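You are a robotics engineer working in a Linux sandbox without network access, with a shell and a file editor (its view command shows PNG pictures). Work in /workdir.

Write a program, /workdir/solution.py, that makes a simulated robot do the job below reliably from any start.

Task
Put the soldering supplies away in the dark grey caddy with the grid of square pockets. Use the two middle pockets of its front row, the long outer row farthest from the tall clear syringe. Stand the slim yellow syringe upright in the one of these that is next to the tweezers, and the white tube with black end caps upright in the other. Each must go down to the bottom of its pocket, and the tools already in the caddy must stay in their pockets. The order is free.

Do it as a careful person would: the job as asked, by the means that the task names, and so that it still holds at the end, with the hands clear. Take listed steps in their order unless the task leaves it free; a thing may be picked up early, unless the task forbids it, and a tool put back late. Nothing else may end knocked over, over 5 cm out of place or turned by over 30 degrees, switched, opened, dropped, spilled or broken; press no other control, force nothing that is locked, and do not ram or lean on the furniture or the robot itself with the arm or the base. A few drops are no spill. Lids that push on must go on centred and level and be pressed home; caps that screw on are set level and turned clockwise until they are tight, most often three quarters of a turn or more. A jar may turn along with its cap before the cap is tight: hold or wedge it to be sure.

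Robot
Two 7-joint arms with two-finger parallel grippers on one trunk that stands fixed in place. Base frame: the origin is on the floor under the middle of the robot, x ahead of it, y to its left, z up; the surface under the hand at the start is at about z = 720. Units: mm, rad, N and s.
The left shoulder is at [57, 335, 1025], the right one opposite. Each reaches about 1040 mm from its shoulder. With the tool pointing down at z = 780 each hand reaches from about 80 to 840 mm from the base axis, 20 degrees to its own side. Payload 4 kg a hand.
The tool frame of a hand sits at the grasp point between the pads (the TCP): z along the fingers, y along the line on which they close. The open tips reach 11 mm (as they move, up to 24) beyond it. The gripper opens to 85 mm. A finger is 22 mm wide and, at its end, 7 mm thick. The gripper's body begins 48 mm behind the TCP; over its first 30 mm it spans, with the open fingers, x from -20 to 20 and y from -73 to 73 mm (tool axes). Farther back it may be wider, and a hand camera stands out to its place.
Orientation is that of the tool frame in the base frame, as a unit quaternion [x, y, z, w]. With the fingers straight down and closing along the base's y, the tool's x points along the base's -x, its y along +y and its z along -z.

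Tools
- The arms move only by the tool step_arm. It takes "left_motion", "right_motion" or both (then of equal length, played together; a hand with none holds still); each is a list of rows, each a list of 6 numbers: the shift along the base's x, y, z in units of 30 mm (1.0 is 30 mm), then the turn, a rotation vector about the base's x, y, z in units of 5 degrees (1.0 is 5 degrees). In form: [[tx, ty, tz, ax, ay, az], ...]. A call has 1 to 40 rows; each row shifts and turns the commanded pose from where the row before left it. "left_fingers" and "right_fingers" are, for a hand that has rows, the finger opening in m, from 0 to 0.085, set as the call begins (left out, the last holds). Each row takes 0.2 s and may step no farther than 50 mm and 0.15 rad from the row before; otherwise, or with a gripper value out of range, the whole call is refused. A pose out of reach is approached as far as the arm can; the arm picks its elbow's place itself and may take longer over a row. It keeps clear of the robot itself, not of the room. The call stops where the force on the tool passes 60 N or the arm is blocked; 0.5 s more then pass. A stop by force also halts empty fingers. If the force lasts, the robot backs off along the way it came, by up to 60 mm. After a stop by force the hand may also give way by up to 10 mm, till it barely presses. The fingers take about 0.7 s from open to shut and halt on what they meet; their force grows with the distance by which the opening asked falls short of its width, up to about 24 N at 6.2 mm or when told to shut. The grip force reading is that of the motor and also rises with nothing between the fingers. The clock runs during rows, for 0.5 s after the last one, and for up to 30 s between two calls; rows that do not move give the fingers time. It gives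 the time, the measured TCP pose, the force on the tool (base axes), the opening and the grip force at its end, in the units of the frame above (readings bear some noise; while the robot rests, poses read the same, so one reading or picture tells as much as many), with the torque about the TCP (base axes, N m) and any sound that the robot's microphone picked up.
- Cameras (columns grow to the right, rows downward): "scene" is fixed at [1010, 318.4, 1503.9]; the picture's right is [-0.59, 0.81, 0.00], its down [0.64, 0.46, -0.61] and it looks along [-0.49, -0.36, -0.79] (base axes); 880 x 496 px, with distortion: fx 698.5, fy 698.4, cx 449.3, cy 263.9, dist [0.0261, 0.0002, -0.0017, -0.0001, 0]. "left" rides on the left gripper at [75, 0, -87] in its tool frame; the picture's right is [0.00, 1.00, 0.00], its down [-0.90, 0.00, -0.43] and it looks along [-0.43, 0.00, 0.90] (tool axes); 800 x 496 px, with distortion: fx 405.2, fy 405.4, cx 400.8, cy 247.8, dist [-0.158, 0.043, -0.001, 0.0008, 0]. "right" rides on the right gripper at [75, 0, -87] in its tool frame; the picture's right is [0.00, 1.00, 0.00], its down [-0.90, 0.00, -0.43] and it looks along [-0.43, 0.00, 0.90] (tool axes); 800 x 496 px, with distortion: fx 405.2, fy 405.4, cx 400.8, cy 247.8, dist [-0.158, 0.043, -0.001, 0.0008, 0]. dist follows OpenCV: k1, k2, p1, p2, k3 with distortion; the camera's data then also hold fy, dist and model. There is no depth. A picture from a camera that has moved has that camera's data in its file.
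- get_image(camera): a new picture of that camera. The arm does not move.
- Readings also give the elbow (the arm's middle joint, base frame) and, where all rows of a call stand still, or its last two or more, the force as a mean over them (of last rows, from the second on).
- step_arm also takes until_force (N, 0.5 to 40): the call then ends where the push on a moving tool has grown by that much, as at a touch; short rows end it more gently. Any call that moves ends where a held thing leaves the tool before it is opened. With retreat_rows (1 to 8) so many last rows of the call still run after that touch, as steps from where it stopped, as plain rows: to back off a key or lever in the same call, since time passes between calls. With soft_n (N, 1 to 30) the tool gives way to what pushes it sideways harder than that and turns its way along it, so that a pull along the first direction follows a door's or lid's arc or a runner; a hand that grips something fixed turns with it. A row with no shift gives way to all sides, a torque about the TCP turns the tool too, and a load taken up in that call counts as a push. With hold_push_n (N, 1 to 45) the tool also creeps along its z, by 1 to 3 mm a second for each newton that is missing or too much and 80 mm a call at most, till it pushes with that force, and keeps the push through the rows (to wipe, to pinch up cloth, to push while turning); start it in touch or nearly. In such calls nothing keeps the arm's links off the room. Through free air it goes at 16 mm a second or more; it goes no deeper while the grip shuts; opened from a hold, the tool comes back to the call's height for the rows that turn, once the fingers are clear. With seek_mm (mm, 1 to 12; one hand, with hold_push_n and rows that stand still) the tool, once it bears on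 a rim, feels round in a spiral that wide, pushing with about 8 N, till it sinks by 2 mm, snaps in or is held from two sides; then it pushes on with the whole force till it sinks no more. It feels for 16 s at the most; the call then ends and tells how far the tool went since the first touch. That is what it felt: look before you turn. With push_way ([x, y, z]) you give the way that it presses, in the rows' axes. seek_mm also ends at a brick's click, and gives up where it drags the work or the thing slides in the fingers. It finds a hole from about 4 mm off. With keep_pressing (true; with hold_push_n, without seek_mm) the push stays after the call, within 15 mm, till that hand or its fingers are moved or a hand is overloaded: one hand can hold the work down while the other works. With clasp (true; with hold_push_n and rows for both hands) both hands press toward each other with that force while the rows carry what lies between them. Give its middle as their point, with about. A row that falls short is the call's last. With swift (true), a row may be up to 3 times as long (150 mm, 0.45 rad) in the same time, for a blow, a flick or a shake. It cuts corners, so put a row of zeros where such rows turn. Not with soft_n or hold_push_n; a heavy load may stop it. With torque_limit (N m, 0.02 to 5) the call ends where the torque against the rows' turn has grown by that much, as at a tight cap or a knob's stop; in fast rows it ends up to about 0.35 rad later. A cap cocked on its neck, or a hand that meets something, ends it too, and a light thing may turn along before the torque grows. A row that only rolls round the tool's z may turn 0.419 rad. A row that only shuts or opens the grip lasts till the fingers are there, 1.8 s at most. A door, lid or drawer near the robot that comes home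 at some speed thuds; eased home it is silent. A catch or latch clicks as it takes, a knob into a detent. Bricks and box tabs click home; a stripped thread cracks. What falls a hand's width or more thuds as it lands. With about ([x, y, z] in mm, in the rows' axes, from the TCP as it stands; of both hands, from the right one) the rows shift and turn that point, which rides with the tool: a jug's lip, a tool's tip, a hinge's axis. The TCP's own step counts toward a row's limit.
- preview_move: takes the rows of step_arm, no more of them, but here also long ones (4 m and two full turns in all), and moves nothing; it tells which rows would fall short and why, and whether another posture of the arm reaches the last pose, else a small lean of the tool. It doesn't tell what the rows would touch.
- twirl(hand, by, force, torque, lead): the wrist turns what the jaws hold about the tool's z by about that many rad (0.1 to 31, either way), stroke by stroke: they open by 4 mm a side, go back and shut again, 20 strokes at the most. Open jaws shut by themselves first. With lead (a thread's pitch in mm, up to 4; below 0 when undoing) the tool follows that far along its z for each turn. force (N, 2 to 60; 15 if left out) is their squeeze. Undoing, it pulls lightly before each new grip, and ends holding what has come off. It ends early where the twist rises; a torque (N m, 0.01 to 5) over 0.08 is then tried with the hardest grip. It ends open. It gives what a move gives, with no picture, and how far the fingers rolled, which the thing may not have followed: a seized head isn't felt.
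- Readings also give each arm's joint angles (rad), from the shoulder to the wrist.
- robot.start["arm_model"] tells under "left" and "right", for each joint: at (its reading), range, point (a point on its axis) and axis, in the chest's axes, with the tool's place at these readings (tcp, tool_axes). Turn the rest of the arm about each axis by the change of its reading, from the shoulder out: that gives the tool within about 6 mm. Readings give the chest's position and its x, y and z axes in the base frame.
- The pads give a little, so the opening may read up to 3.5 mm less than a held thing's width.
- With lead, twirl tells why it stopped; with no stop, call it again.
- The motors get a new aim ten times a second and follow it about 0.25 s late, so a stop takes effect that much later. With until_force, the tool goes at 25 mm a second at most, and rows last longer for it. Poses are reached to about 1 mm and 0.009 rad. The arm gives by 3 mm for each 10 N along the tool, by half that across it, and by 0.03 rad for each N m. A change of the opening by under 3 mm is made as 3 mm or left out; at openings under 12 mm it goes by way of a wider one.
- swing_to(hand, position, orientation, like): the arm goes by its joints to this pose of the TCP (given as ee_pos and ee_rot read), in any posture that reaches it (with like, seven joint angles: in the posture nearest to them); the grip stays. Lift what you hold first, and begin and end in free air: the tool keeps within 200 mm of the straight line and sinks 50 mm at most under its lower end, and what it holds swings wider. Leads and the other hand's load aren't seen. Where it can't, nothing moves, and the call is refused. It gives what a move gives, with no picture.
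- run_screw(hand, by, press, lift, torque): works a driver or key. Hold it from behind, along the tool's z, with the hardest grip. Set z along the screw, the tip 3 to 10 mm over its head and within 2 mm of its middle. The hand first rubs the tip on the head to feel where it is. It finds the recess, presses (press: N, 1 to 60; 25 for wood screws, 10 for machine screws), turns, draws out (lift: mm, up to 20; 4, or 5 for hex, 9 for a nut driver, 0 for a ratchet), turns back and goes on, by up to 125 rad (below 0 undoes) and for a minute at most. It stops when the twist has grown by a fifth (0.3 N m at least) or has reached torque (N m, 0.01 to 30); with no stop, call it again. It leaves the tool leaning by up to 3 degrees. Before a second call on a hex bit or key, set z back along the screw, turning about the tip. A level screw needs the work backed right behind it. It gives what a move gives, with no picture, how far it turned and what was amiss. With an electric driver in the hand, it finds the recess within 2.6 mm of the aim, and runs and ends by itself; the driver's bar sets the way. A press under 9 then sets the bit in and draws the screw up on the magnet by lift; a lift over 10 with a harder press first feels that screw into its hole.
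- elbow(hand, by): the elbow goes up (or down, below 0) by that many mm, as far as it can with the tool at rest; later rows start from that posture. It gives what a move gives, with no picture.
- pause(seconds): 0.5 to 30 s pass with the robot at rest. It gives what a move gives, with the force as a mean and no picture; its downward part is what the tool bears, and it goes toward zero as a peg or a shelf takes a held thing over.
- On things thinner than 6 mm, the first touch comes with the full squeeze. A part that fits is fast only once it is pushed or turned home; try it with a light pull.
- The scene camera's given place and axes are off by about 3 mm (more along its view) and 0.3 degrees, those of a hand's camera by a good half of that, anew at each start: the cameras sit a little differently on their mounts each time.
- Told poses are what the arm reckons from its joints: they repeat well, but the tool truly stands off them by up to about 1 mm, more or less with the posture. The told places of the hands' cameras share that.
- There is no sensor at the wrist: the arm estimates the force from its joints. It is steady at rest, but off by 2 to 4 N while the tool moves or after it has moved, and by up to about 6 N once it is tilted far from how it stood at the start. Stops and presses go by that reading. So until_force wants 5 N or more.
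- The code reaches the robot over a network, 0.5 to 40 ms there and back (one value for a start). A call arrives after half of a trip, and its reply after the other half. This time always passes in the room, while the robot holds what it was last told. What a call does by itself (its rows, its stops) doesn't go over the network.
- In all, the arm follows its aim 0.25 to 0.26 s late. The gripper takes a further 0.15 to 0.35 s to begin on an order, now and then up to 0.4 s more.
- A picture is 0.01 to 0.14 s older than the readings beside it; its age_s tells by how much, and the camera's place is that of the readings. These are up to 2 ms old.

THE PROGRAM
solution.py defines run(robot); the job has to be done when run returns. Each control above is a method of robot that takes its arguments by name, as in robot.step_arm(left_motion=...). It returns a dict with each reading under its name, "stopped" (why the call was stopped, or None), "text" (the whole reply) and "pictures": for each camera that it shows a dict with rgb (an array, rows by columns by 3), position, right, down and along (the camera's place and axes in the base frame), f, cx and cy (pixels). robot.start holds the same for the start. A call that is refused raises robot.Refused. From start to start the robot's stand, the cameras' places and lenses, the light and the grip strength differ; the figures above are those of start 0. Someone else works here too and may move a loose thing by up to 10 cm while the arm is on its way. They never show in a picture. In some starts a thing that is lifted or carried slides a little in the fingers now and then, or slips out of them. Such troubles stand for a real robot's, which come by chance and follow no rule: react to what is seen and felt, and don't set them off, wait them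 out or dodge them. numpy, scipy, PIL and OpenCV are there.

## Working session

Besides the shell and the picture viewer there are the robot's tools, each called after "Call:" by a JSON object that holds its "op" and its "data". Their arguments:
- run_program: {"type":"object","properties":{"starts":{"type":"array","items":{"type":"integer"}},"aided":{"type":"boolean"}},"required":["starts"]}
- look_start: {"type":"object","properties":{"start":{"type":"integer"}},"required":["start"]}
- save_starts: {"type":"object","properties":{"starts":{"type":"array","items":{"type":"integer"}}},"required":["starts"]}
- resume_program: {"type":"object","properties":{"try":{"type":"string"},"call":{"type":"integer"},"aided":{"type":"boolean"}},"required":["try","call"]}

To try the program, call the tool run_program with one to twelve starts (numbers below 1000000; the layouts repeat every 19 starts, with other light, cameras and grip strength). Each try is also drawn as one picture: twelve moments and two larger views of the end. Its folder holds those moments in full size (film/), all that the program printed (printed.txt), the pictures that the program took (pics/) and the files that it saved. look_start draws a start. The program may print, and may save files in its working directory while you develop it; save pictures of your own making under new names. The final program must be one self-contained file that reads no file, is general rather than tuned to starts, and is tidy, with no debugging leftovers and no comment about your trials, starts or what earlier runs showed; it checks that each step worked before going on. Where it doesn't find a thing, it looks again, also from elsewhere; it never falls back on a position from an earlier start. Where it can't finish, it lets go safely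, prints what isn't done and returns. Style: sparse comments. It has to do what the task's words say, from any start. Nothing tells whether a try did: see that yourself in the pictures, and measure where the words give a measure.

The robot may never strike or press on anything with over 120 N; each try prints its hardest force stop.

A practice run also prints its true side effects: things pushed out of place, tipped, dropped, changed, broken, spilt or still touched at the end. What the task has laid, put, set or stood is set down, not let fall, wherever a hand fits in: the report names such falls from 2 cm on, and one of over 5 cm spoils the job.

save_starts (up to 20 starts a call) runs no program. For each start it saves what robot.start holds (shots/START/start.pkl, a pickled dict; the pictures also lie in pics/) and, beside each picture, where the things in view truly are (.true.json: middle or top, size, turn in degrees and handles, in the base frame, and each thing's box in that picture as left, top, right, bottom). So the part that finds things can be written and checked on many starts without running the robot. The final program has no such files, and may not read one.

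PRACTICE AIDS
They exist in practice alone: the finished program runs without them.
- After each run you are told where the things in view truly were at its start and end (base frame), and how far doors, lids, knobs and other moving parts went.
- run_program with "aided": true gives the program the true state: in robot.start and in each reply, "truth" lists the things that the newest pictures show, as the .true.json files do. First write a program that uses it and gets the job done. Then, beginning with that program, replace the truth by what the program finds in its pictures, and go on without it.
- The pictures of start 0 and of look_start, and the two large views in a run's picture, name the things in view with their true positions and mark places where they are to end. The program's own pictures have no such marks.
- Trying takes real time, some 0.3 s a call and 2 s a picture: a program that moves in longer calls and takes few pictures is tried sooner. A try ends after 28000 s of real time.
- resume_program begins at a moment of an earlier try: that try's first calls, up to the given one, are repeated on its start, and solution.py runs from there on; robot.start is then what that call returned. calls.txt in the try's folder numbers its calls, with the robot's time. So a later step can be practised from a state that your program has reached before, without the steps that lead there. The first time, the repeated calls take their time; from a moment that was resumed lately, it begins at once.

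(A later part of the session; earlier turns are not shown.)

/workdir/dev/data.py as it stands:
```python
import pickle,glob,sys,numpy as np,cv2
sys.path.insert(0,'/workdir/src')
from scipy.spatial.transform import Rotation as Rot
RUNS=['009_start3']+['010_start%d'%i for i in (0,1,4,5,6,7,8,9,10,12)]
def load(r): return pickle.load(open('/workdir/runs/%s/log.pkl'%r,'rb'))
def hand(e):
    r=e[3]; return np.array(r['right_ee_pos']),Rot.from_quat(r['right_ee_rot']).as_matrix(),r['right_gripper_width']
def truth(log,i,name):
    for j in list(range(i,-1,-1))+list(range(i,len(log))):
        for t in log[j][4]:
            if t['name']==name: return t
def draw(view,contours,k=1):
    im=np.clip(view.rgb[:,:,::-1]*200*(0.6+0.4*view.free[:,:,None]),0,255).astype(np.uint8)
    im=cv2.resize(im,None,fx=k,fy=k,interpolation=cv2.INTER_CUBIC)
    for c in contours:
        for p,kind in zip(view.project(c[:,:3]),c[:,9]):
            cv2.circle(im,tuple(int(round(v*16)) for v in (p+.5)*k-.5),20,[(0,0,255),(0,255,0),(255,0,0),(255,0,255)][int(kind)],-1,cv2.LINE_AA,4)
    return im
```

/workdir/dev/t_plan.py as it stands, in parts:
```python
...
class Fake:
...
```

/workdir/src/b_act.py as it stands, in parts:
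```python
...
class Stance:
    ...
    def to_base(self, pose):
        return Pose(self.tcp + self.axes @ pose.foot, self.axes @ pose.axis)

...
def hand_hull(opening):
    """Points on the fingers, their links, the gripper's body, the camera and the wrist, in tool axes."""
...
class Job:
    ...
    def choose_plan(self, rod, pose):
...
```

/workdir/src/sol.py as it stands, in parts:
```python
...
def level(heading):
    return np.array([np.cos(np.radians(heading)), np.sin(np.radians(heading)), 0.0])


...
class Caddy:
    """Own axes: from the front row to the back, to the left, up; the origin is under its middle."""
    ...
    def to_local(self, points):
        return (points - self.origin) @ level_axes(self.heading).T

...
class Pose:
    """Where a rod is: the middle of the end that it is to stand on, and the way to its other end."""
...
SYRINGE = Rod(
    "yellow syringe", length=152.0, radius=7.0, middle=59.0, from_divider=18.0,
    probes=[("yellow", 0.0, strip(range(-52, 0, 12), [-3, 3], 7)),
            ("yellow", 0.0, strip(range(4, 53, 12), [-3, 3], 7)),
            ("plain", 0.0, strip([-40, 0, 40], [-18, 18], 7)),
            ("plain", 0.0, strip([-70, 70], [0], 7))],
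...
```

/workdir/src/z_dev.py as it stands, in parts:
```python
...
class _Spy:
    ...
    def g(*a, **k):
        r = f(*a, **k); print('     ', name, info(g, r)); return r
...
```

View /workdir/runs/017_start31/film.png

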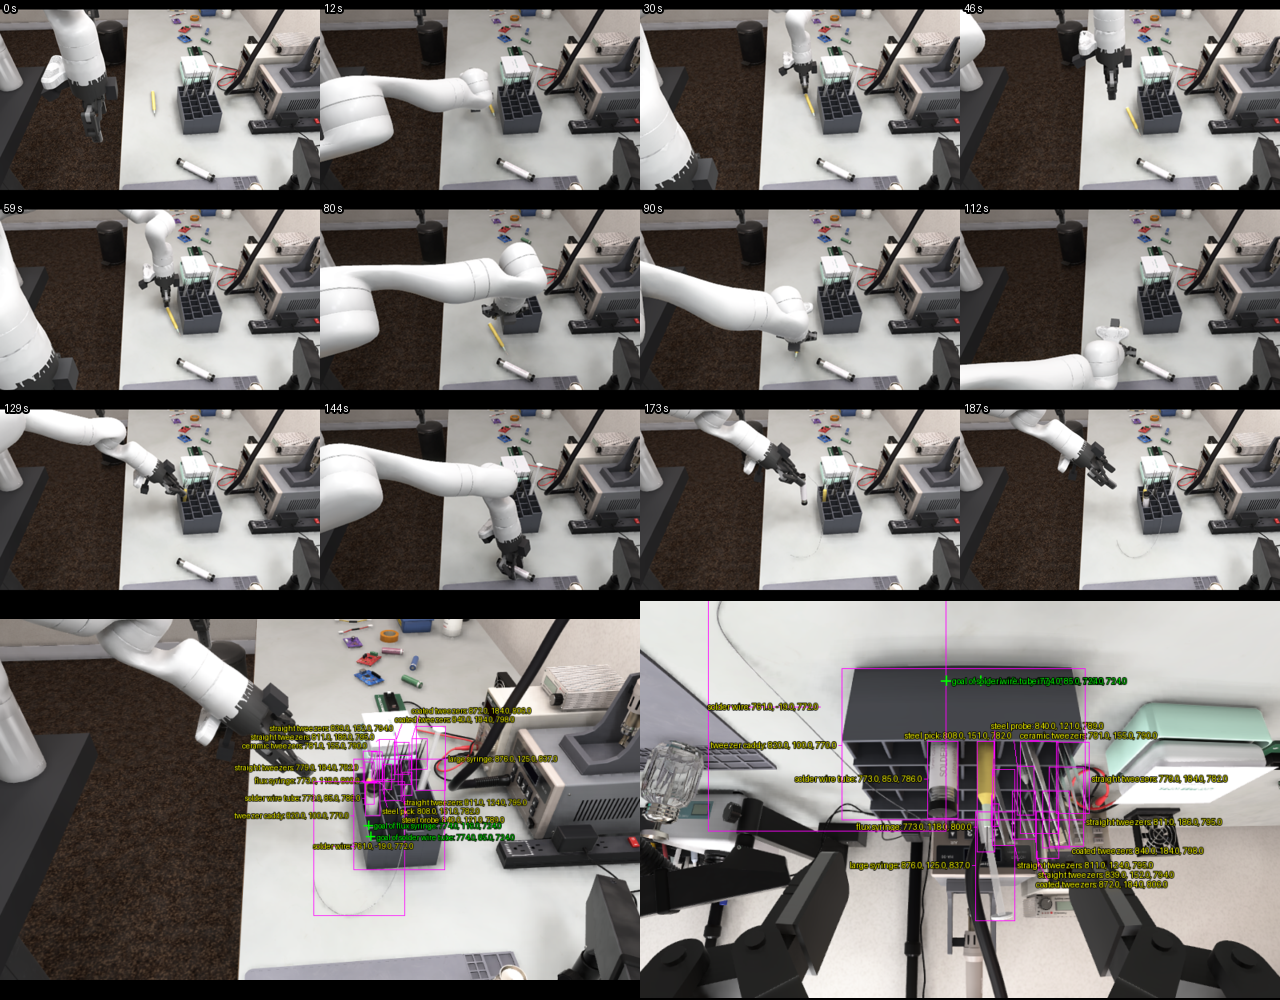

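```bash
cd /workdir && python3 - <<'EOF'
import pickle,glob,json
seen={}
for r in ('017_start31','017_start25','017_start28','016_start6','013_start0'):
    for e in pickle.load(open(f'runs/{r}/log.pkl','rb')):
        for t in e[4]:
            if 'centre' in t and 'size' in t: seen.setdefault((t['name'],round(t['centre'][2])),t)
for t in seen.values():
    c=t['centre']
    if c[0]<1000 and -450<c[1]<560 and 'tweez' not in t['name'] and 'steel' not in t['name'] and 'flux' not in t['name'] and 'wire tube' not in t['name']: print(t['name'],[c[0]-820,c[1]-100,c[2]-720],t['size'],t.get('yaw'))
EOF
cat > dev/t_tray.py <<'EOF'
from t_plan import *
job=Job(Fake()); job.caddy=Caddy(np.array([820,100,720.]),0); job.tweezers=1; job.use=lambda arm:None; job.is_bare=lambda *a:True
B=np.array([[(-37,165,0),(105,343,43)],[(-28,175,0),(96,333,72)]])
def cl(st,op):
    P=job.caddy.to_local(st.tcp+hand_hull(op)@st.axes.T); g=np.maximum(B[:,None,0]-P,P-B[:,None,1])
    return (np.linalg.norm(np.maximum(g,0),axis=2)+np.minimum(g.max(2),0)).min()
for dx in (90,80,70,60,40):
    for dy in (0,20,40,60,80):
        if np.hypot(dx,dy)>101: continue
        o=''
        for dh in (-10,0,10):
            ax=level(-90+dh); P=Pose(job.caddy.to_base([-160+dx,74+dy,7])-76*ax,ax)
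            try: p=job.choose_plan(SYRINGE,P); o+=' | %s%s st%3d p%3d %4.0f %4.0f'%(p.action[:2],p.arm.side[0],p.station,p.stance.pitch,cl(p.stance,p.opening),cl(p.goal,p.opening))
            except Setback: o+=' | '+'#'.ljust(24)
        print(dx,'%2d'%dy,o)
EOF
cd dev && python3 t_tray.py
```

```text
large syringe [56.0, 25.0, 117.0] [23.0, 23.0, 177.0] -135.0
sealed wipe pack [34.0, 253.0, 54.0] [128.0, 100.0, 34.0] -90.0
sealed wipe pack [34.0, 254.0, 21.0] [128.0, 100.0, 34.0] -90.0
glass alcohol dispenser [65.0, -385.0, 51.0] [54.0, 60.0, 96.0] -110.0
glass dispenser pump cap [65.0, -385.0, 97.0] [37.0, 37.0, 21.0] -110.0
wipe tray [34.0, 254.0, 21.0] [142.0, 112.0, 42.0] -90.0
90  0  | #                        | pul st  0 p 12   32   58 | pul st  0 p 12   35   61
90 20  | shl st 14 p 15   -6   46 | shl st 14 p 15   -7   46 | shl st 14 p 15   -7   46
90 40  | shl st 32 p 15   -6   48 | shl st 32 p 15   -9   48 | shl st 32 p 15   -9   48
80  0  | #                        | pul st  0 p 12   32   58 | shl st 14 p-45    2   39
80 20  | shl st 14 p 15   -4   46 | shl st 14 p 15   -7   46 | shl st 32 p 15    3   48
80 40  | shl st 32 p 15   -3   48 | shl st 32 p 15   -9   48 | shl st 32 p 15   -2   48
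80 60  | shl st 59 p 15    3   52 | shl st 59 p 15   -5   52 | shl st 59 p 15   -5   52
70  0  | pul st  0 p 12   33   59 | pul st  0 p 12   42   65 | shl st 14 p-30   14   40
70 20  | shl st 14 p 15   -1   46 | shl st 14 p-15   -1   46 | shl st 32 p-30   11   43
70 40  | shl st 32 p-15   -3   48 | shl st 32 p-15   -1   48 | shl st 32 p  0    7   53
70 60  | shl st 59 p-15    4   52 | shl st 59 p-15   -1   52 | shl st 59 p 15    4   52
60  0  | shl st 14 p-45   -7   39 | shl st 14 p-30   10   40 | shl st 14 p  0   24   50
60 20  | shl st 14 p-15   -1   46 | shl st 32 p-30   10   43 | shl st 32 p-15   20   48
60 40  | shl st 32 p-15   -2   48 | shl st 59 p-30   10   50 | shl st 59 p-30   18   50
60 60  | shl st 59 p-15    5   52 | shl st 59 p-15    9   52 | shl st 59 p-15   13   52
60 80  | shl st 59 p  0    5   56 | shl st 59 p  0    9   56 | shl st 59 p-15   11   52
40  0  | shl st 32 p-45   11   47 | shl st 32 p-30   26   43 | shl st 59 p-30   42   50
40 20  | shl st 14 p  0   18   50 | shl st 59 p-45   22   44 | shl st 59 p-30   36   50
40 40  | shl st 59 p-30   20   50 | shl st 59 p-15   32   58 | shl st 59 p-15   37   58
40 60  | shl st 59 p-15   23   52 | shl st 59 p  0   29   56 | shl st 59 p  0   33   56
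40 80  | str st106 p-35   58  111 | shl st 59 p  0   29   56 | shl st 59 p  0   31   56
```

```bash
cd /workdir && wc -l src/*.py && cat src/a_see.py
```

```text
   502 src/a_see.py
   515 src/b_act.py
   436 src/b_act_v1.py
  1017 src/sol.py
  1004 src/sol_old.py
    62 src/z_dev.py
  3536 total
"""Stands the flux syringe and the solder tube in the two middle front pockets of the caddy.

Lengths are in mm and angles in degrees, in the base frame unless said otherwise.
"""
from dataclasses import dataclass
from functools import lru_cache
from itertools import product

import cv2
import numpy as np
from scipy.spatial.transform import Rotation

UP = np.array([0.0, 0.0, 1.0])
BENCH_Z = 720.0
SEARCH_X = (440.0, 1010.0)
SEARCH_Y = (-480.0, 480.0)
CADDY_LOOKOUTS = ((600, 40, 35), (520, -60, 20), (600, 170, 35), (640, -200, 35))
BENCH_LOOKOUTS = ((650, -20, 0), (700, -220, 8), (650, 150, 10), (560, -200, -10), (560, 120, -10), (660, 320, 0))
CADDY_BOXES = np.array([[(-64, -95, 0), (64, 95, 80)], [(-2, -95, 0), (64, 95, 100)],
                        [(-58, -30, 73), (85, 120, 158)], [(35, -10, 0), (100, 70, 210)]])
REACH = 724.0
WRIST_LENGTH = 310.0
MID_HEADING = 135.0
GRIP_STATION = 106.0
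CARRY_HEIGHT = 28.0
PUSH = 90.0

STEP, RIDGE, YELLOW, ANY = range(4)


def unit(v):
    return v / np.linalg.norm(v, axis=-1, keepdims=True)


def level(heading):
    return np.array([np.cos(np.radians(heading)), np.sin(np.radians(heading)), 0.0])


def heading_of(v):
    return float(np.degrees(np.arctan2(v[1], v[0])))


def wrap(angle):
    return (angle + 180.0) % 360.0 - 180.0


def level_axes(heading):
    return np.array([level(heading), level(heading + 90), UP])


def ramp(value, low, high):
    return np.clip((value - low) / (high - low), 0, 1).astype(np.float32)


# ---------------------------------------------------------------- pictures

class View:
    """A picture with its camera; hand is (TCP, tool axes, opening) for a hand camera."""

    def __init__(self, picture, hand=None):
        self.eye = np.array(picture["position"], float)
        self.axes = np.array([picture[k] for k in ("right", "down", "along")], float)
        self.focal = np.array([picture["f"], picture.get("fy", picture["f"])])
        self.centre = np.array([picture["cx"], picture["cy"]])
        self.dist = np.array(picture.get("dist", np.zeros(5)), float)
        rgb = cv2.GaussianBlur(np.asarray(picture["rgb"], np.float32), (0, 0), 0.7)
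        sparse = rgb[::4, ::4].reshape(-1, 3)
        low, high = np.percentile(sparse.sum(1), [70, 95])
        light = sparse[(sparse.sum(1) >= low) & (sparse.sum(1) <= high)]
        white = np.maximum(np.median(light, axis=0), 1)
        self.rgb = np.minimum(rgb / white, 255 / white.max())
        self.grey = self.rgb.mean(2)
        red, green, blue = self.rgb.transpose(2, 0, 1)
        yellow = (np.minimum(red, green) - blue - np.abs(red - green) / 2) / (self.rgb.max(2) + 0.1)
        dark = ramp(self.grey, 0.6, 0.42)
        self.maps = {"yellow": ramp(yellow, 0.08, 0.18), "plain": ramp(yellow, 0.2, 0.08),
                     "grey": self.grey, "dark": dark, "light": 1 - dark,
                     "black": ramp(self.grey, 0.5, 0.25), "white": ramp(self.grey, 0.5, 0.85)}
        self.free = np.ones(self.grey.shape, np.float32)
        if hand is not None:
            tcp, axes, opening = hand
            pad = opening / 2
            parts = ([(11, pad, pad + 10, 24), (12, pad, pad + 22, -22)],
                     [(12, pad + 2, pad + 22, -20), (20, 0.55 * pad, pad + 30, -56)],
                     [(5, pad + 8, pad + 38, -12), (8, pad + 8, pad + 65, -56)])
            for side in (-1, 1):
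                for part in parts:
                    corners = [(sign * x, side * y, z) for x, *ys, z in part for y in ys for sign in (-1, 1)]
                    self.hide(tcp + np.array(corners) @ axes.T)

    def project(self, points):
        local = (np.asarray(points) - self.eye) @ self.axes.T
        depth = np.maximum(local[..., 2], 1.0)
        x, y = np.clip(local[..., 0] / depth, -3, 3), np.clip(local[..., 1] / depth, -3, 3)
        k1, k2, p1, p2, k3 = self.dist
        r2 = np.minimum(x * x + y * y, 3.0)
        gain = 1 + r2 * (k1 + r2 * (k2 + r2 * k3))
        bent = [x * gain + 2 * p1 * x * y + p2 * (r2 + 2 * x * x), y * gain + p1 * (r2 + 2 * y * y) + 2 * p2 * x * y]
        return np.stack(bent, -1) * self.focal + self.centre

    def hide(self, points):
        cv2.fillConvexPoly(self.free, cv2.convexHull(self.project(points).astype(np.int32)), 0)

    def shows(self, points):
        return sample(self.free, self.project(points)[None])[0] > 0.99

    def read(self, name, points):
        return sample(self.maps[name], self.project(points)[None])[0]


def sample(image, pixels):
    return cv2.remap(image, pixels.astype(np.float32), None, cv2.INTER_LINEAR)


def search_bench(view, probes, headings, cell, count):
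    """Best (x, y, heading) on the bench for groups of probes (map name, least value, points at one height)."""
    xs, ys = np.arange(*SEARCH_X, cell), np.arange(*SEARCH_Y, cell)
    pad = int(max(np.linalg.norm(points[:, :2], axis=1).max() for *_, points in probes) / cell) + 2
    grid = np.stack(np.meshgrid(xs[0] + cell * np.arange(-pad, len(xs) + pad),
                                ys[0] + cell * np.arange(-pad, len(ys) + pad), BENCH_Z, indexing="ij"), -1)[:, :, 0]
    layers = []
    for name, _, points in probes:
        pixels = view.project(grid + points[0, 2] * UP)
        free = sample(view.free, pixels)
        layers.append(sample(view.maps[name], pixels) * free + 0.3 * (1 - free))
    scores = np.ones((len(headings), len(xs), len(ys)), np.float32)
    for score, heading in zip(scores, headings):
        for layer, (_, least, points) in zip(layers, probes):
            shifts = np.rint(points @ level_axes(heading) / cell).astype(int) + pad
            mean = sum(layer[i:i + len(xs), j:j + len(ys)] for i, j, _ in shifts) / len(shifts)
            score *= least + (1 - least) * mean
    found = []
    for _ in range(count):
        k, i, j = np.unravel_index(scores.argmax(), scores.shape)
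        if scores[k, i, j] < 0.1:
            break
        reach = int(14 / cell)
        around = np.ix_(np.abs(wrap(headings - headings[k])) < 16,
                        np.abs(np.arange(len(xs)) - i) <= reach, np.abs(np.arange(len(ys)) - j) <= reach)
        weight = np.maximum(scores[around] - 0.9 * scores[k, i, j], 0)
        turn, x, y = ((weight * values[index]).sum() / weight.sum()
                      for values, index in zip((wrap(headings - headings[k]), xs, ys), around))
        found.append(np.array([x, y, headings[k] + turn]))
        scores[around] = 0
    return found


def edge(kind, points, along, across):
    """Rows of a contour: place, direction, the way to the brighter (or yellower) side, kind."""
    points = np.atleast_2d(points)
    return np.hstack([points, np.broadcast_to(along, points.shape), np.broadcast_to(across, points.shape),
                      np.full((len(points), 1), kind)])


def match_edges(view, contour, span):
    """For each contour point: the best edge pixel within span of it, the normal, and how clear the edge is."""
    points, along, across, kind = contour[:, :3], contour[:, 3:6], contour[:, 6:9], contour[:, 9].astype(int)
    pixels = view.project(points)
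    tangent = unit(view.project(points + along) - pixels + 1e-9)
    normal = tangent[:, ::-1] * [1, -1]
    normal *= np.where(((view.project(points + across) - pixels) * normal).sum(1) < 0, -1, 1)[:, None]
    offsets = np.arange(-span - 5, span + 6)
    lines = pixels[:, None] + offsets[:, None] * normal[:, None]
    rgb = sum(sample(view.rgb, lines + k * tangent[:, None]) for k in (-2, -1, 0, 1, 2)) / 5
    grey = rgb.mean(2)
    slope = np.gradient(rgb, axis=1)
    ridge = grey - (np.roll(grey, 3, 1) + np.roll(grey, -3, 1)) / 2
    ridge = cv2.blur(ridge, (3, 1)) * (grey > np.maximum(np.roll(grey, 4, 1), np.roll(grey, -4, 1)) - 0.01)
    answers = np.stack([slope.mean(2), ridge / 2, slope @ [0.5, 0.5, -1], np.sqrt((slope ** 2).mean(2))])
    rows = np.arange(len(points))
    answer = answers[kind, rows]
    peak = (answer >= np.roll(answer, 1, 1)) & (answer > np.roll(answer, -1, 1)) & (np.abs(offsets) <= span)
    clear = ramp(answer / (grey + 0.2), 0.012, 0.04) * peak
    best = (clear * np.sqrt(np.abs(answer)) * np.exp(-0.7 * (offsets / span) ** 2)).argmax(1).clip(1, len(offsets) - 2)
    before, at, after = (answer[rows, best + k] for k in (-1, 0, 1))
    shift = offsets[best] + np.clip((after - before) / (2 * (2 * at - before - after) + 1e-9), -0.5, 0.5)
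    return pixels + shift[:, None] * normal, normal, clear[rows, best] * view.shows(points)


def fit_contour(view, contour_at, guess, spread, spans, first_step=0):
    """Fits the parameters of contour_at to the picture; also gives the shares of it that match and that show."""
    guess, spread = np.array(guess, float), np.array(spread, float)
    values = guess + first_step
    for span in spans:
        target, normal, clear = match_edges(view, contour_at(values), span)

        def miss(trial):
            return ((view.project(contour_at(trial)[:, :3]) - target) * normal).sum(1)

        error = miss(values)
        slopes = np.column_stack([(miss(values + step) - error) / 0.05 for step in 0.05 * np.eye(len(values))])
        change = np.zeros(len(values))
        for scale in np.geomspace(span, span / 5, 5):
            weighted = slopes.T * clear / (1 + ((error + slopes @ change) / scale) ** 2) ** 2
            change = -np.linalg.solve(weighted @ slopes + np.diag(spread ** -2),
                                      weighted @ error + (values - guess) / spread ** 2)
        values += change
    shown = view.shows(contour_at(values)[:, :3])
    matched = (clear * (np.abs(miss(values)) < 1.6))[shown].sum() / max(shown.sum(), 1)
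    return values, matched, shown.mean()


def best_fit(fits, least_matched, least_shown):
    found, matched, shown = max((fit for fit in fits if fit[2] > 0.4), key=lambda fit: fit[1], default=(None, 0, 0))
    return found if matched >= least_matched and shown >= least_shown else None


# ---------------------------------------------------------------- the caddy

@dataclass
class Caddy:
    """Own axes: from the front row to the back, to the left, up; the origin is under its middle."""
    origin: np.ndarray
    heading: float

    PITCH = 31.1
    HALF_DEPTH = 63.5
    HALF_WIDTH = 94.2
    RIMS = (73.0, 79.0, 89.0, 99.0)
    FLOOR = 4.0

    def to_base(self, local):
        return self.origin + np.asarray(local, float) @ level_axes(self.heading)

    def to_local(self, points):
        return (points - self.origin) @ level_axes(self.heading).T

    def mouth(self, row, column):
        return self.to_base([(row - 1.5) * self.PITCH, (column - 2.5) * self.PITCH, self.RIMS[row]])

    def local_contour(self, eye):
        back, left, up = np.eye(3)
        eye = self.to_local(eye)
        parts = []
        for wall in range(5):
            points = [((wall - 2) * self.PITCH, (column - 2.5) * self.PITCH + d, self.RIMS[min(wall, 3)])
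                      for column in range(6) for d in (-7, 7)]
            parts.append(edge(RIDGE, points, left, back))
        for row, rim in enumerate(self.RIMS):
            points = [((row - 1.5) * self.PITCH + d, wall * self.PITCH, rim) for wall in range(-2, 3) for d in (-6, 4)]
            parts.append(edge(RIDGE, points, back, left))
        if eye[0] < -self.HALF_DEPTH:
            parts.append(edge(STEP, [(-self.HALF_DEPTH, y, 0) for y in np.linspace(-88, 88, 20)], left, -back))
        for side in (-1, 1):
            y = side * self.HALF_WIDTH
            facing = side * eye[1] > self.HALF_WIDTH
            points = [((row - 1.5) * self.PITCH + d, y, 0 if facing else self.RIMS[row])
                      for row in range(3) for d in (-9, -2, 5)]
            parts.append(edge(STEP, points, back, side * left))
            if facing != (eye[0] < -self.HALF_DEPTH):
                points = [(-self.HALF_DEPTH, y, z) for z in np.linspace(8, self.RIMS[0] - 6, 9)]
                parts.append(edge(STEP, points, up, side * left - back))
        return np.vstack(parts)

    def refit(self, view, spans=(10, 6, 4, 3)):
        local = self.local_contour(view.eye)

        def contour_at(values):
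            turned = (local[:, :9].reshape(-1, 3) @ level_axes(values[3])).reshape(-1, 9)
            turned[:, :3] += values[:3]
            return np.hstack([turned, local[:, 9:]])

        values, matched, shown = fit_contour(view, contour_at, [*self.origin, self.heading], [10, 10, 3, 5], spans)
        return Caddy(values[:3], values[3]), matched, shown

    def fits_around(self, view):
        """The grid also fits one pocket off, so those fits have to compete."""
        return [Caddy(self.to_base([0, shift * self.PITCH, 0]), self.heading).refit(view) for shift in (0, -1, 1)]


def tweezer_side(view, caddy):
    """+1 if the tweezers fill the caddy's left pockets, -1 if its right ones, None if the picture doesn't tell."""
    patch = np.array([(x, y, 0) for x in range(-7, 8, 2) for y in range(-10, 11)]) @ level_axes(caddy.heading)
    shine = tweezer_side.info = {}
    for side, columns in ((-1, (0, 1)), (1, (4, 5))):
        points = np.vstack([caddy.mouth(row, column) + patch for row in range(3) for column in columns])
        shown = view.shows(points)
        if shown.mean() < 0.4:
            return None
        shine[side] = view.read("grey", points[shown]).std()
    side = max(shine, key=shine.get)
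    return side if shine[side] > 1.8 * shine[-side] else None


def find_caddy(view, last_seen=None):
    """The caddy's pose from a search of the whole picture, or None."""
    depth, width = Caddy.HALF_DEPTH, Caddy.HALF_WIDTH
    across = np.linspace(8 - width, width - 8, 7)
    probes = [("dark", 0.0, np.array([(x, y, 0) for x in (8 - depth, 0) for y in across])),
              ("dark", 0.0, np.array([(x, y, Caddy.RIMS[0]) for x in (8 - depth, -15, 25) for y in across])),
              ("light", 0.1, np.array([(-depth - 10, y, 0) for y in across]))]
    for side in (-1, 1):
        for z in (0, Caddy.RIMS[0]):
            probes.append(("light", 0.75, np.array([(x, side * (width + 10), z) for x in (-58, -45, -32)])))
    fits = []
    for x, y, heading in search_bench(view, probes, np.arange(-60.0, 61, 6), 5.0, 6):
        fits += Caddy(np.array([x, y, BENCH_Z]), heading).refit(view, (16, 10))[0].fits_around(view)
    if last_seen is not None:
        fits += last_seen.fits_around(view)
    find_caddy.info = sorted({round(f[1], 2) for f in fits if f[2] > .4})[::-1][:4]
    return best_fit(fits, 0.65, 0.5)


# ---------------------------------------------------------------- the two rods

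@dataclass
class Pose:
    """Where a rod is: the middle of the end that it is to stand on, and the way to its other end."""
    foot: np.ndarray
    axis: np.ndarray

    def at(self, distance):
        return self.foot + np.multiply.outer(distance, self.axis)

    def hull(self, length, radius):
        aside = unit(np.cross(self.axis, UP if abs(self.axis[2]) < 0.7 else [1.0, 0, 0]))
        around = [aside, -aside, np.cross(self.axis, aside), -np.cross(self.axis, aside)]
        return np.vstack([self.at(np.linspace(0, length, 12)) + radius * out for out in around])

    def facing(self, eye):
        toward = eye - self.at((eye - self.foot) @ self.axis)
        return unit(toward), unit(np.cross(self.axis, toward)), np.linalg.norm(toward)


@dataclass
class Flanks:
    """Both outlines of a rod between two (station, radius) pairs. Stations are counted from the foot."""
    kind: int
    start: tuple
    end: tuple
    count: int
    inward: int = 1

    def contour(self, pose, eye):
        toward, aside, distance = pose.facing(eye)
        stations, radii = np.linspace(self.start, self.end, self.count).T
        lean = radii.mean() / max(distance, 30)
        parts = []
        for side in (-1, 1):
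            out = side * aside * np.sqrt(1 - lean ** 2) + toward * lean
            points = pose.at(stations) + radii[:, None] * out
            parts.append(edge(self.kind, points, unit(points[-1] - points[0]), -self.inward * out))
        return np.vstack(parts)


@dataclass
class Ring:
    """An edge that runs round a rod. Of an end whose face is seen, the far arc is the outline."""
    kind: int
    station: float
    radius: float
    upward: int
    count: int = 7
    is_end: bool = False

    def contour(self, pose, eye):
        toward, aside, _ = pose.facing(eye)
        if self.is_end and (eye - pose.at(self.station)) @ pose.axis * self.upward > 0:
            toward = -toward
        angles = np.linspace(-0.75, 0.75, self.count)[:, None]
        points = pose.at(self.station) + self.radius * (np.cos(angles) * toward + np.sin(angles) * aside)
        return edge(self.kind, points, np.cos(angles) * aside - np.sin(angles) * toward, self.upward * pose.axis)


@dataclass(eq=False)
class Rod:
    """from_divider is where it is to stand: so far from the front row's middle wall toward the tweezers."""
    name: str
    length: float
    radius: float
    middle: float
    from_divider: float
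    probes: list
    lying: list
    held: list
    standing: list


def strip(stations, offsets, height):
    return np.array([(station, offset, height) for station in stations for offset in offsets], float)


SYRINGE_NECK = [Flanks(YELLOW, (111.8, 5.4), (114.8, 4.0), 3), Ring(YELLOW, 117, 2.9, -1, 5)]
SYRINGE_ENDS = [Ring(YELLOW, 2.5, 6.5, 1), Ring(ANY, 134, 1.4, -1, 3)]
SYRINGE = Rod(
    "yellow syringe", length=152.0, radius=7.0, middle=59.0, from_divider=18.0,
    probes=[("yellow", 0.0, strip(range(-52, 0, 12), [-3, 3], 7)),
            ("yellow", 0.0, strip(range(4, 53, 12), [-3, 3], 7)),
            ("plain", 0.0, strip([-40, 0, 40], [-18, 18], 7)),
            ("plain", 0.0, strip([-70, 70], [0], 7))],
    lying=[Flanks(YELLOW, (7, 6.5), (102, 6.5), 10), *SYRINGE_NECK, *SYRINGE_ENDS],
    held=[Flanks(YELLOW, (7, 6.5), (72, 6.5), 10), *SYRINGE_NECK, *SYRINGE_ENDS],
    standing=[Flanks(YELLOW, (72, 6.5), (105, 6.5), 6), *SYRINGE_NECK])

# The tube's foot is the cap farther from the label. The wire leaves by the other and would keep it off the floor.
TUBE_TOP = [Ring(STEP, 122.8, 10.8, 1, is_end=True), Flanks(STEP, (118, 10.8), (121, 10.8), 2, -1)]
TUBE_COLLAR = [Ring(ANY, 105.1, 10.8, -1), Ring(STEP, 116.2, 10.8, -1)]
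TUBE = Rod(
    "white tube", length=123.0, radius=11.0, middle=61.5, from_divider=-15.6,
    probes=[("black", 0.0, strip([-59, -57], [-4, 4], 21)),
            ("black", 0.0, strip([57, 59], [-4, 4], 21)),
            ("white", 0.0, strip(range(-30, 31, 10), [0], 21)),
            ("light", 0.2, strip([-58], [-22, 22], 11)),
            ("light", 0.2, strip([58], [-22, 22], 11)),
            ("light", 0.4, strip([-82, 82], [0], 11))],
    lying=[Flanks(STEP, (29, 10.8), (100, 10.8), 10), Ring(STEP, 23.6, 10.8, 1), Ring(STEP, 105.1, 10.8, -1),
           Ring(STEP, 0, 10.8, -1, is_end=True), Flanks(STEP, (2, 10.8), (5, 10.8), 2, -1), *TUBE_TOP],
    held=[Flanks(ANY, (29, 10.8), (72, 10.8), 8), Ring(STEP, 9.55, 8.3, 1, 9), Ring(STEP, 23.6, 10.8, 1, 11),
          *TUBE_COLLAR, *TUBE_TOP],
    standing=[Flanks(STEP, (72, 10.8), (102, 10.8), 7), *TUBE_COLLAR])
RODS = (SYRINGE, TUBE)


def outline(features, pose, view):
    return np.vstack([feature.contour(pose, view.eye) for feature in features])


def fit_lying(view, rod, middle, heading):
    def pose_at(values):
        axis = unit(level(values[3]) + np.radians(values[4]) * UP)
        return Pose(values[:3] - rod.middle * axis, axis)

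    guess = np.array([*middle[:2], BENCH_Z + rod.radius, heading, 0])
    span = int(np.clip(2200 / np.linalg.norm(view.eye - guess[:3]), 6, 16))
    values, matched, shown = fit_contour(view, lambda trial: outline(rod.lying, pose_at(trial), view),
                                         guess, [8, 8, 1.0, 8, 0.7], (span, 5, 3))
    return pose_at(values), matched, shown


def looks_like(view, rod, pose):
    middle = pose.at(rod.middle) - rod.radius * UP
    axes = level_axes(heading_of(pose.axis))
    return all(view.read(name, middle + points @ axes).mean() > 0.2 for name, least, points in rod.probes if not least)


def find_lying(view, rod, expected=None):
    """The pose of a rod that lies on the bench, or None."""
    if expected is not None:
        fits = [fit_lying(view, rod, expected.at(rod.middle), heading_of(expected.axis) + flip) for flip in (0, 180)]
        find_lying.fits = fits
        pose = best_fit(fits, 0.88, 0.6)
        if pose is not None:
            return pose
    fits = [fit_lying(view, rod, np.array([x, y, 0]) + shift * level(heading), heading + flip)
            for x, y, heading in search_bench(view, rod.probes, np.arange(0.0, 180, 4), 2.5, 4)
            for flip in (0, 180) for shift in (0, -5, 5)]
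    find_lying.fits = fits
    return best_fit([fit for fit in fits if looks_like(view, rod, fit[0])], 0.7, 0.85)


def find_held(view, rod, expected, station, closing):
    """The pose of the rod in the fingers, which may have slid or swung about the line on which they close."""
    normal = np.cross(closing, expected.axis)

    def pose_at(values):
        slide, swing, aside, out, skew = values
        axis = unit(expected.axis + np.tan(np.radians(swing)) * normal + np.radians(skew) * closing)
        return Pose(expected.at(station) + aside * closing + out * normal - (station + slide) * axis, axis)

    def contour_at(values):
        return outline(rod.held, pose_at(values), view)

    def fit(trial, play, spans):
        return fit_contour(view, contour_at, np.zeros(5), [10, 10, 3, play, 1], spans, trial)

    def scores(values, slides):
        contours = np.repeat(contour_at(values)[None], len(slides), axis=0)
        contours[:, :, :3] -= slides[:, None, None] * pose_at(values).axis
        return match_edges(view, np.vstack(contours), 2)[2].reshape(len(slides), -1).sum(1)

    values, matched, _ = fit(0, 0.5, (6, 4, 3))
    first = matched
    if matched < 0.94:
        _, _, aside, _, skew = values
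        slides, swings = np.arange(-25, 20, 0.7), np.arange(-36, 37, 1.5)
        grid = np.array([scores((0, swing, aside, 0, skew), slides) for swing in swings])
        grid -= np.abs(swings)[:, None] / 20 + np.abs(slides) / 20
        fits = []
        for _ in range(10):
            i, j = np.unravel_index(grid.argmax(), grid.shape)
            fits.append(fit(np.array([slides[j], swings[i], aside, 0, skew]), 1, (4, 3, 3)))
            grid[max(i - 1, 0):i + 2, max(j - 1, 0):j + 2] = 0
        other, matched_there, _ = max(fits, key=lambda found: found[1])
        if matched_there > matched + 0.06:
            values, matched = other, matched_there
    find_held.info = (values.round(1), round(first, 2), round(matched, 2))
    return pose_at(values) if matched > 0.7 else None


def find_standing(view, rod, floor):
    """The pose of a rod that stands in the front pocket whose floor is given, or None."""
    def pose_at(values):
        axis = unit(UP + np.radians([*values[3:], 0]))
        return Pose(floor + values[:3] + 100 * (UP - axis), axis)

    play = Caddy.PITCH / 2 - rod.radius
    fits = [fit_contour(view, lambda trial: outline(rod.standing, pose_at(trial), view),
                        np.zeros(5), [play, play, 3, 5, 5], (10, 5, 3), [x, y, 0, x / 2, y / 2])
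            for x, y in product((0, -1.5 * play, 1.5 * play), repeat=2)]
    find_standing.info = max(fits, key=lambda f: f[1])
    values = best_fit(fits, 0.8, 0.7)
    return None if values is None else pose_at(values)
```

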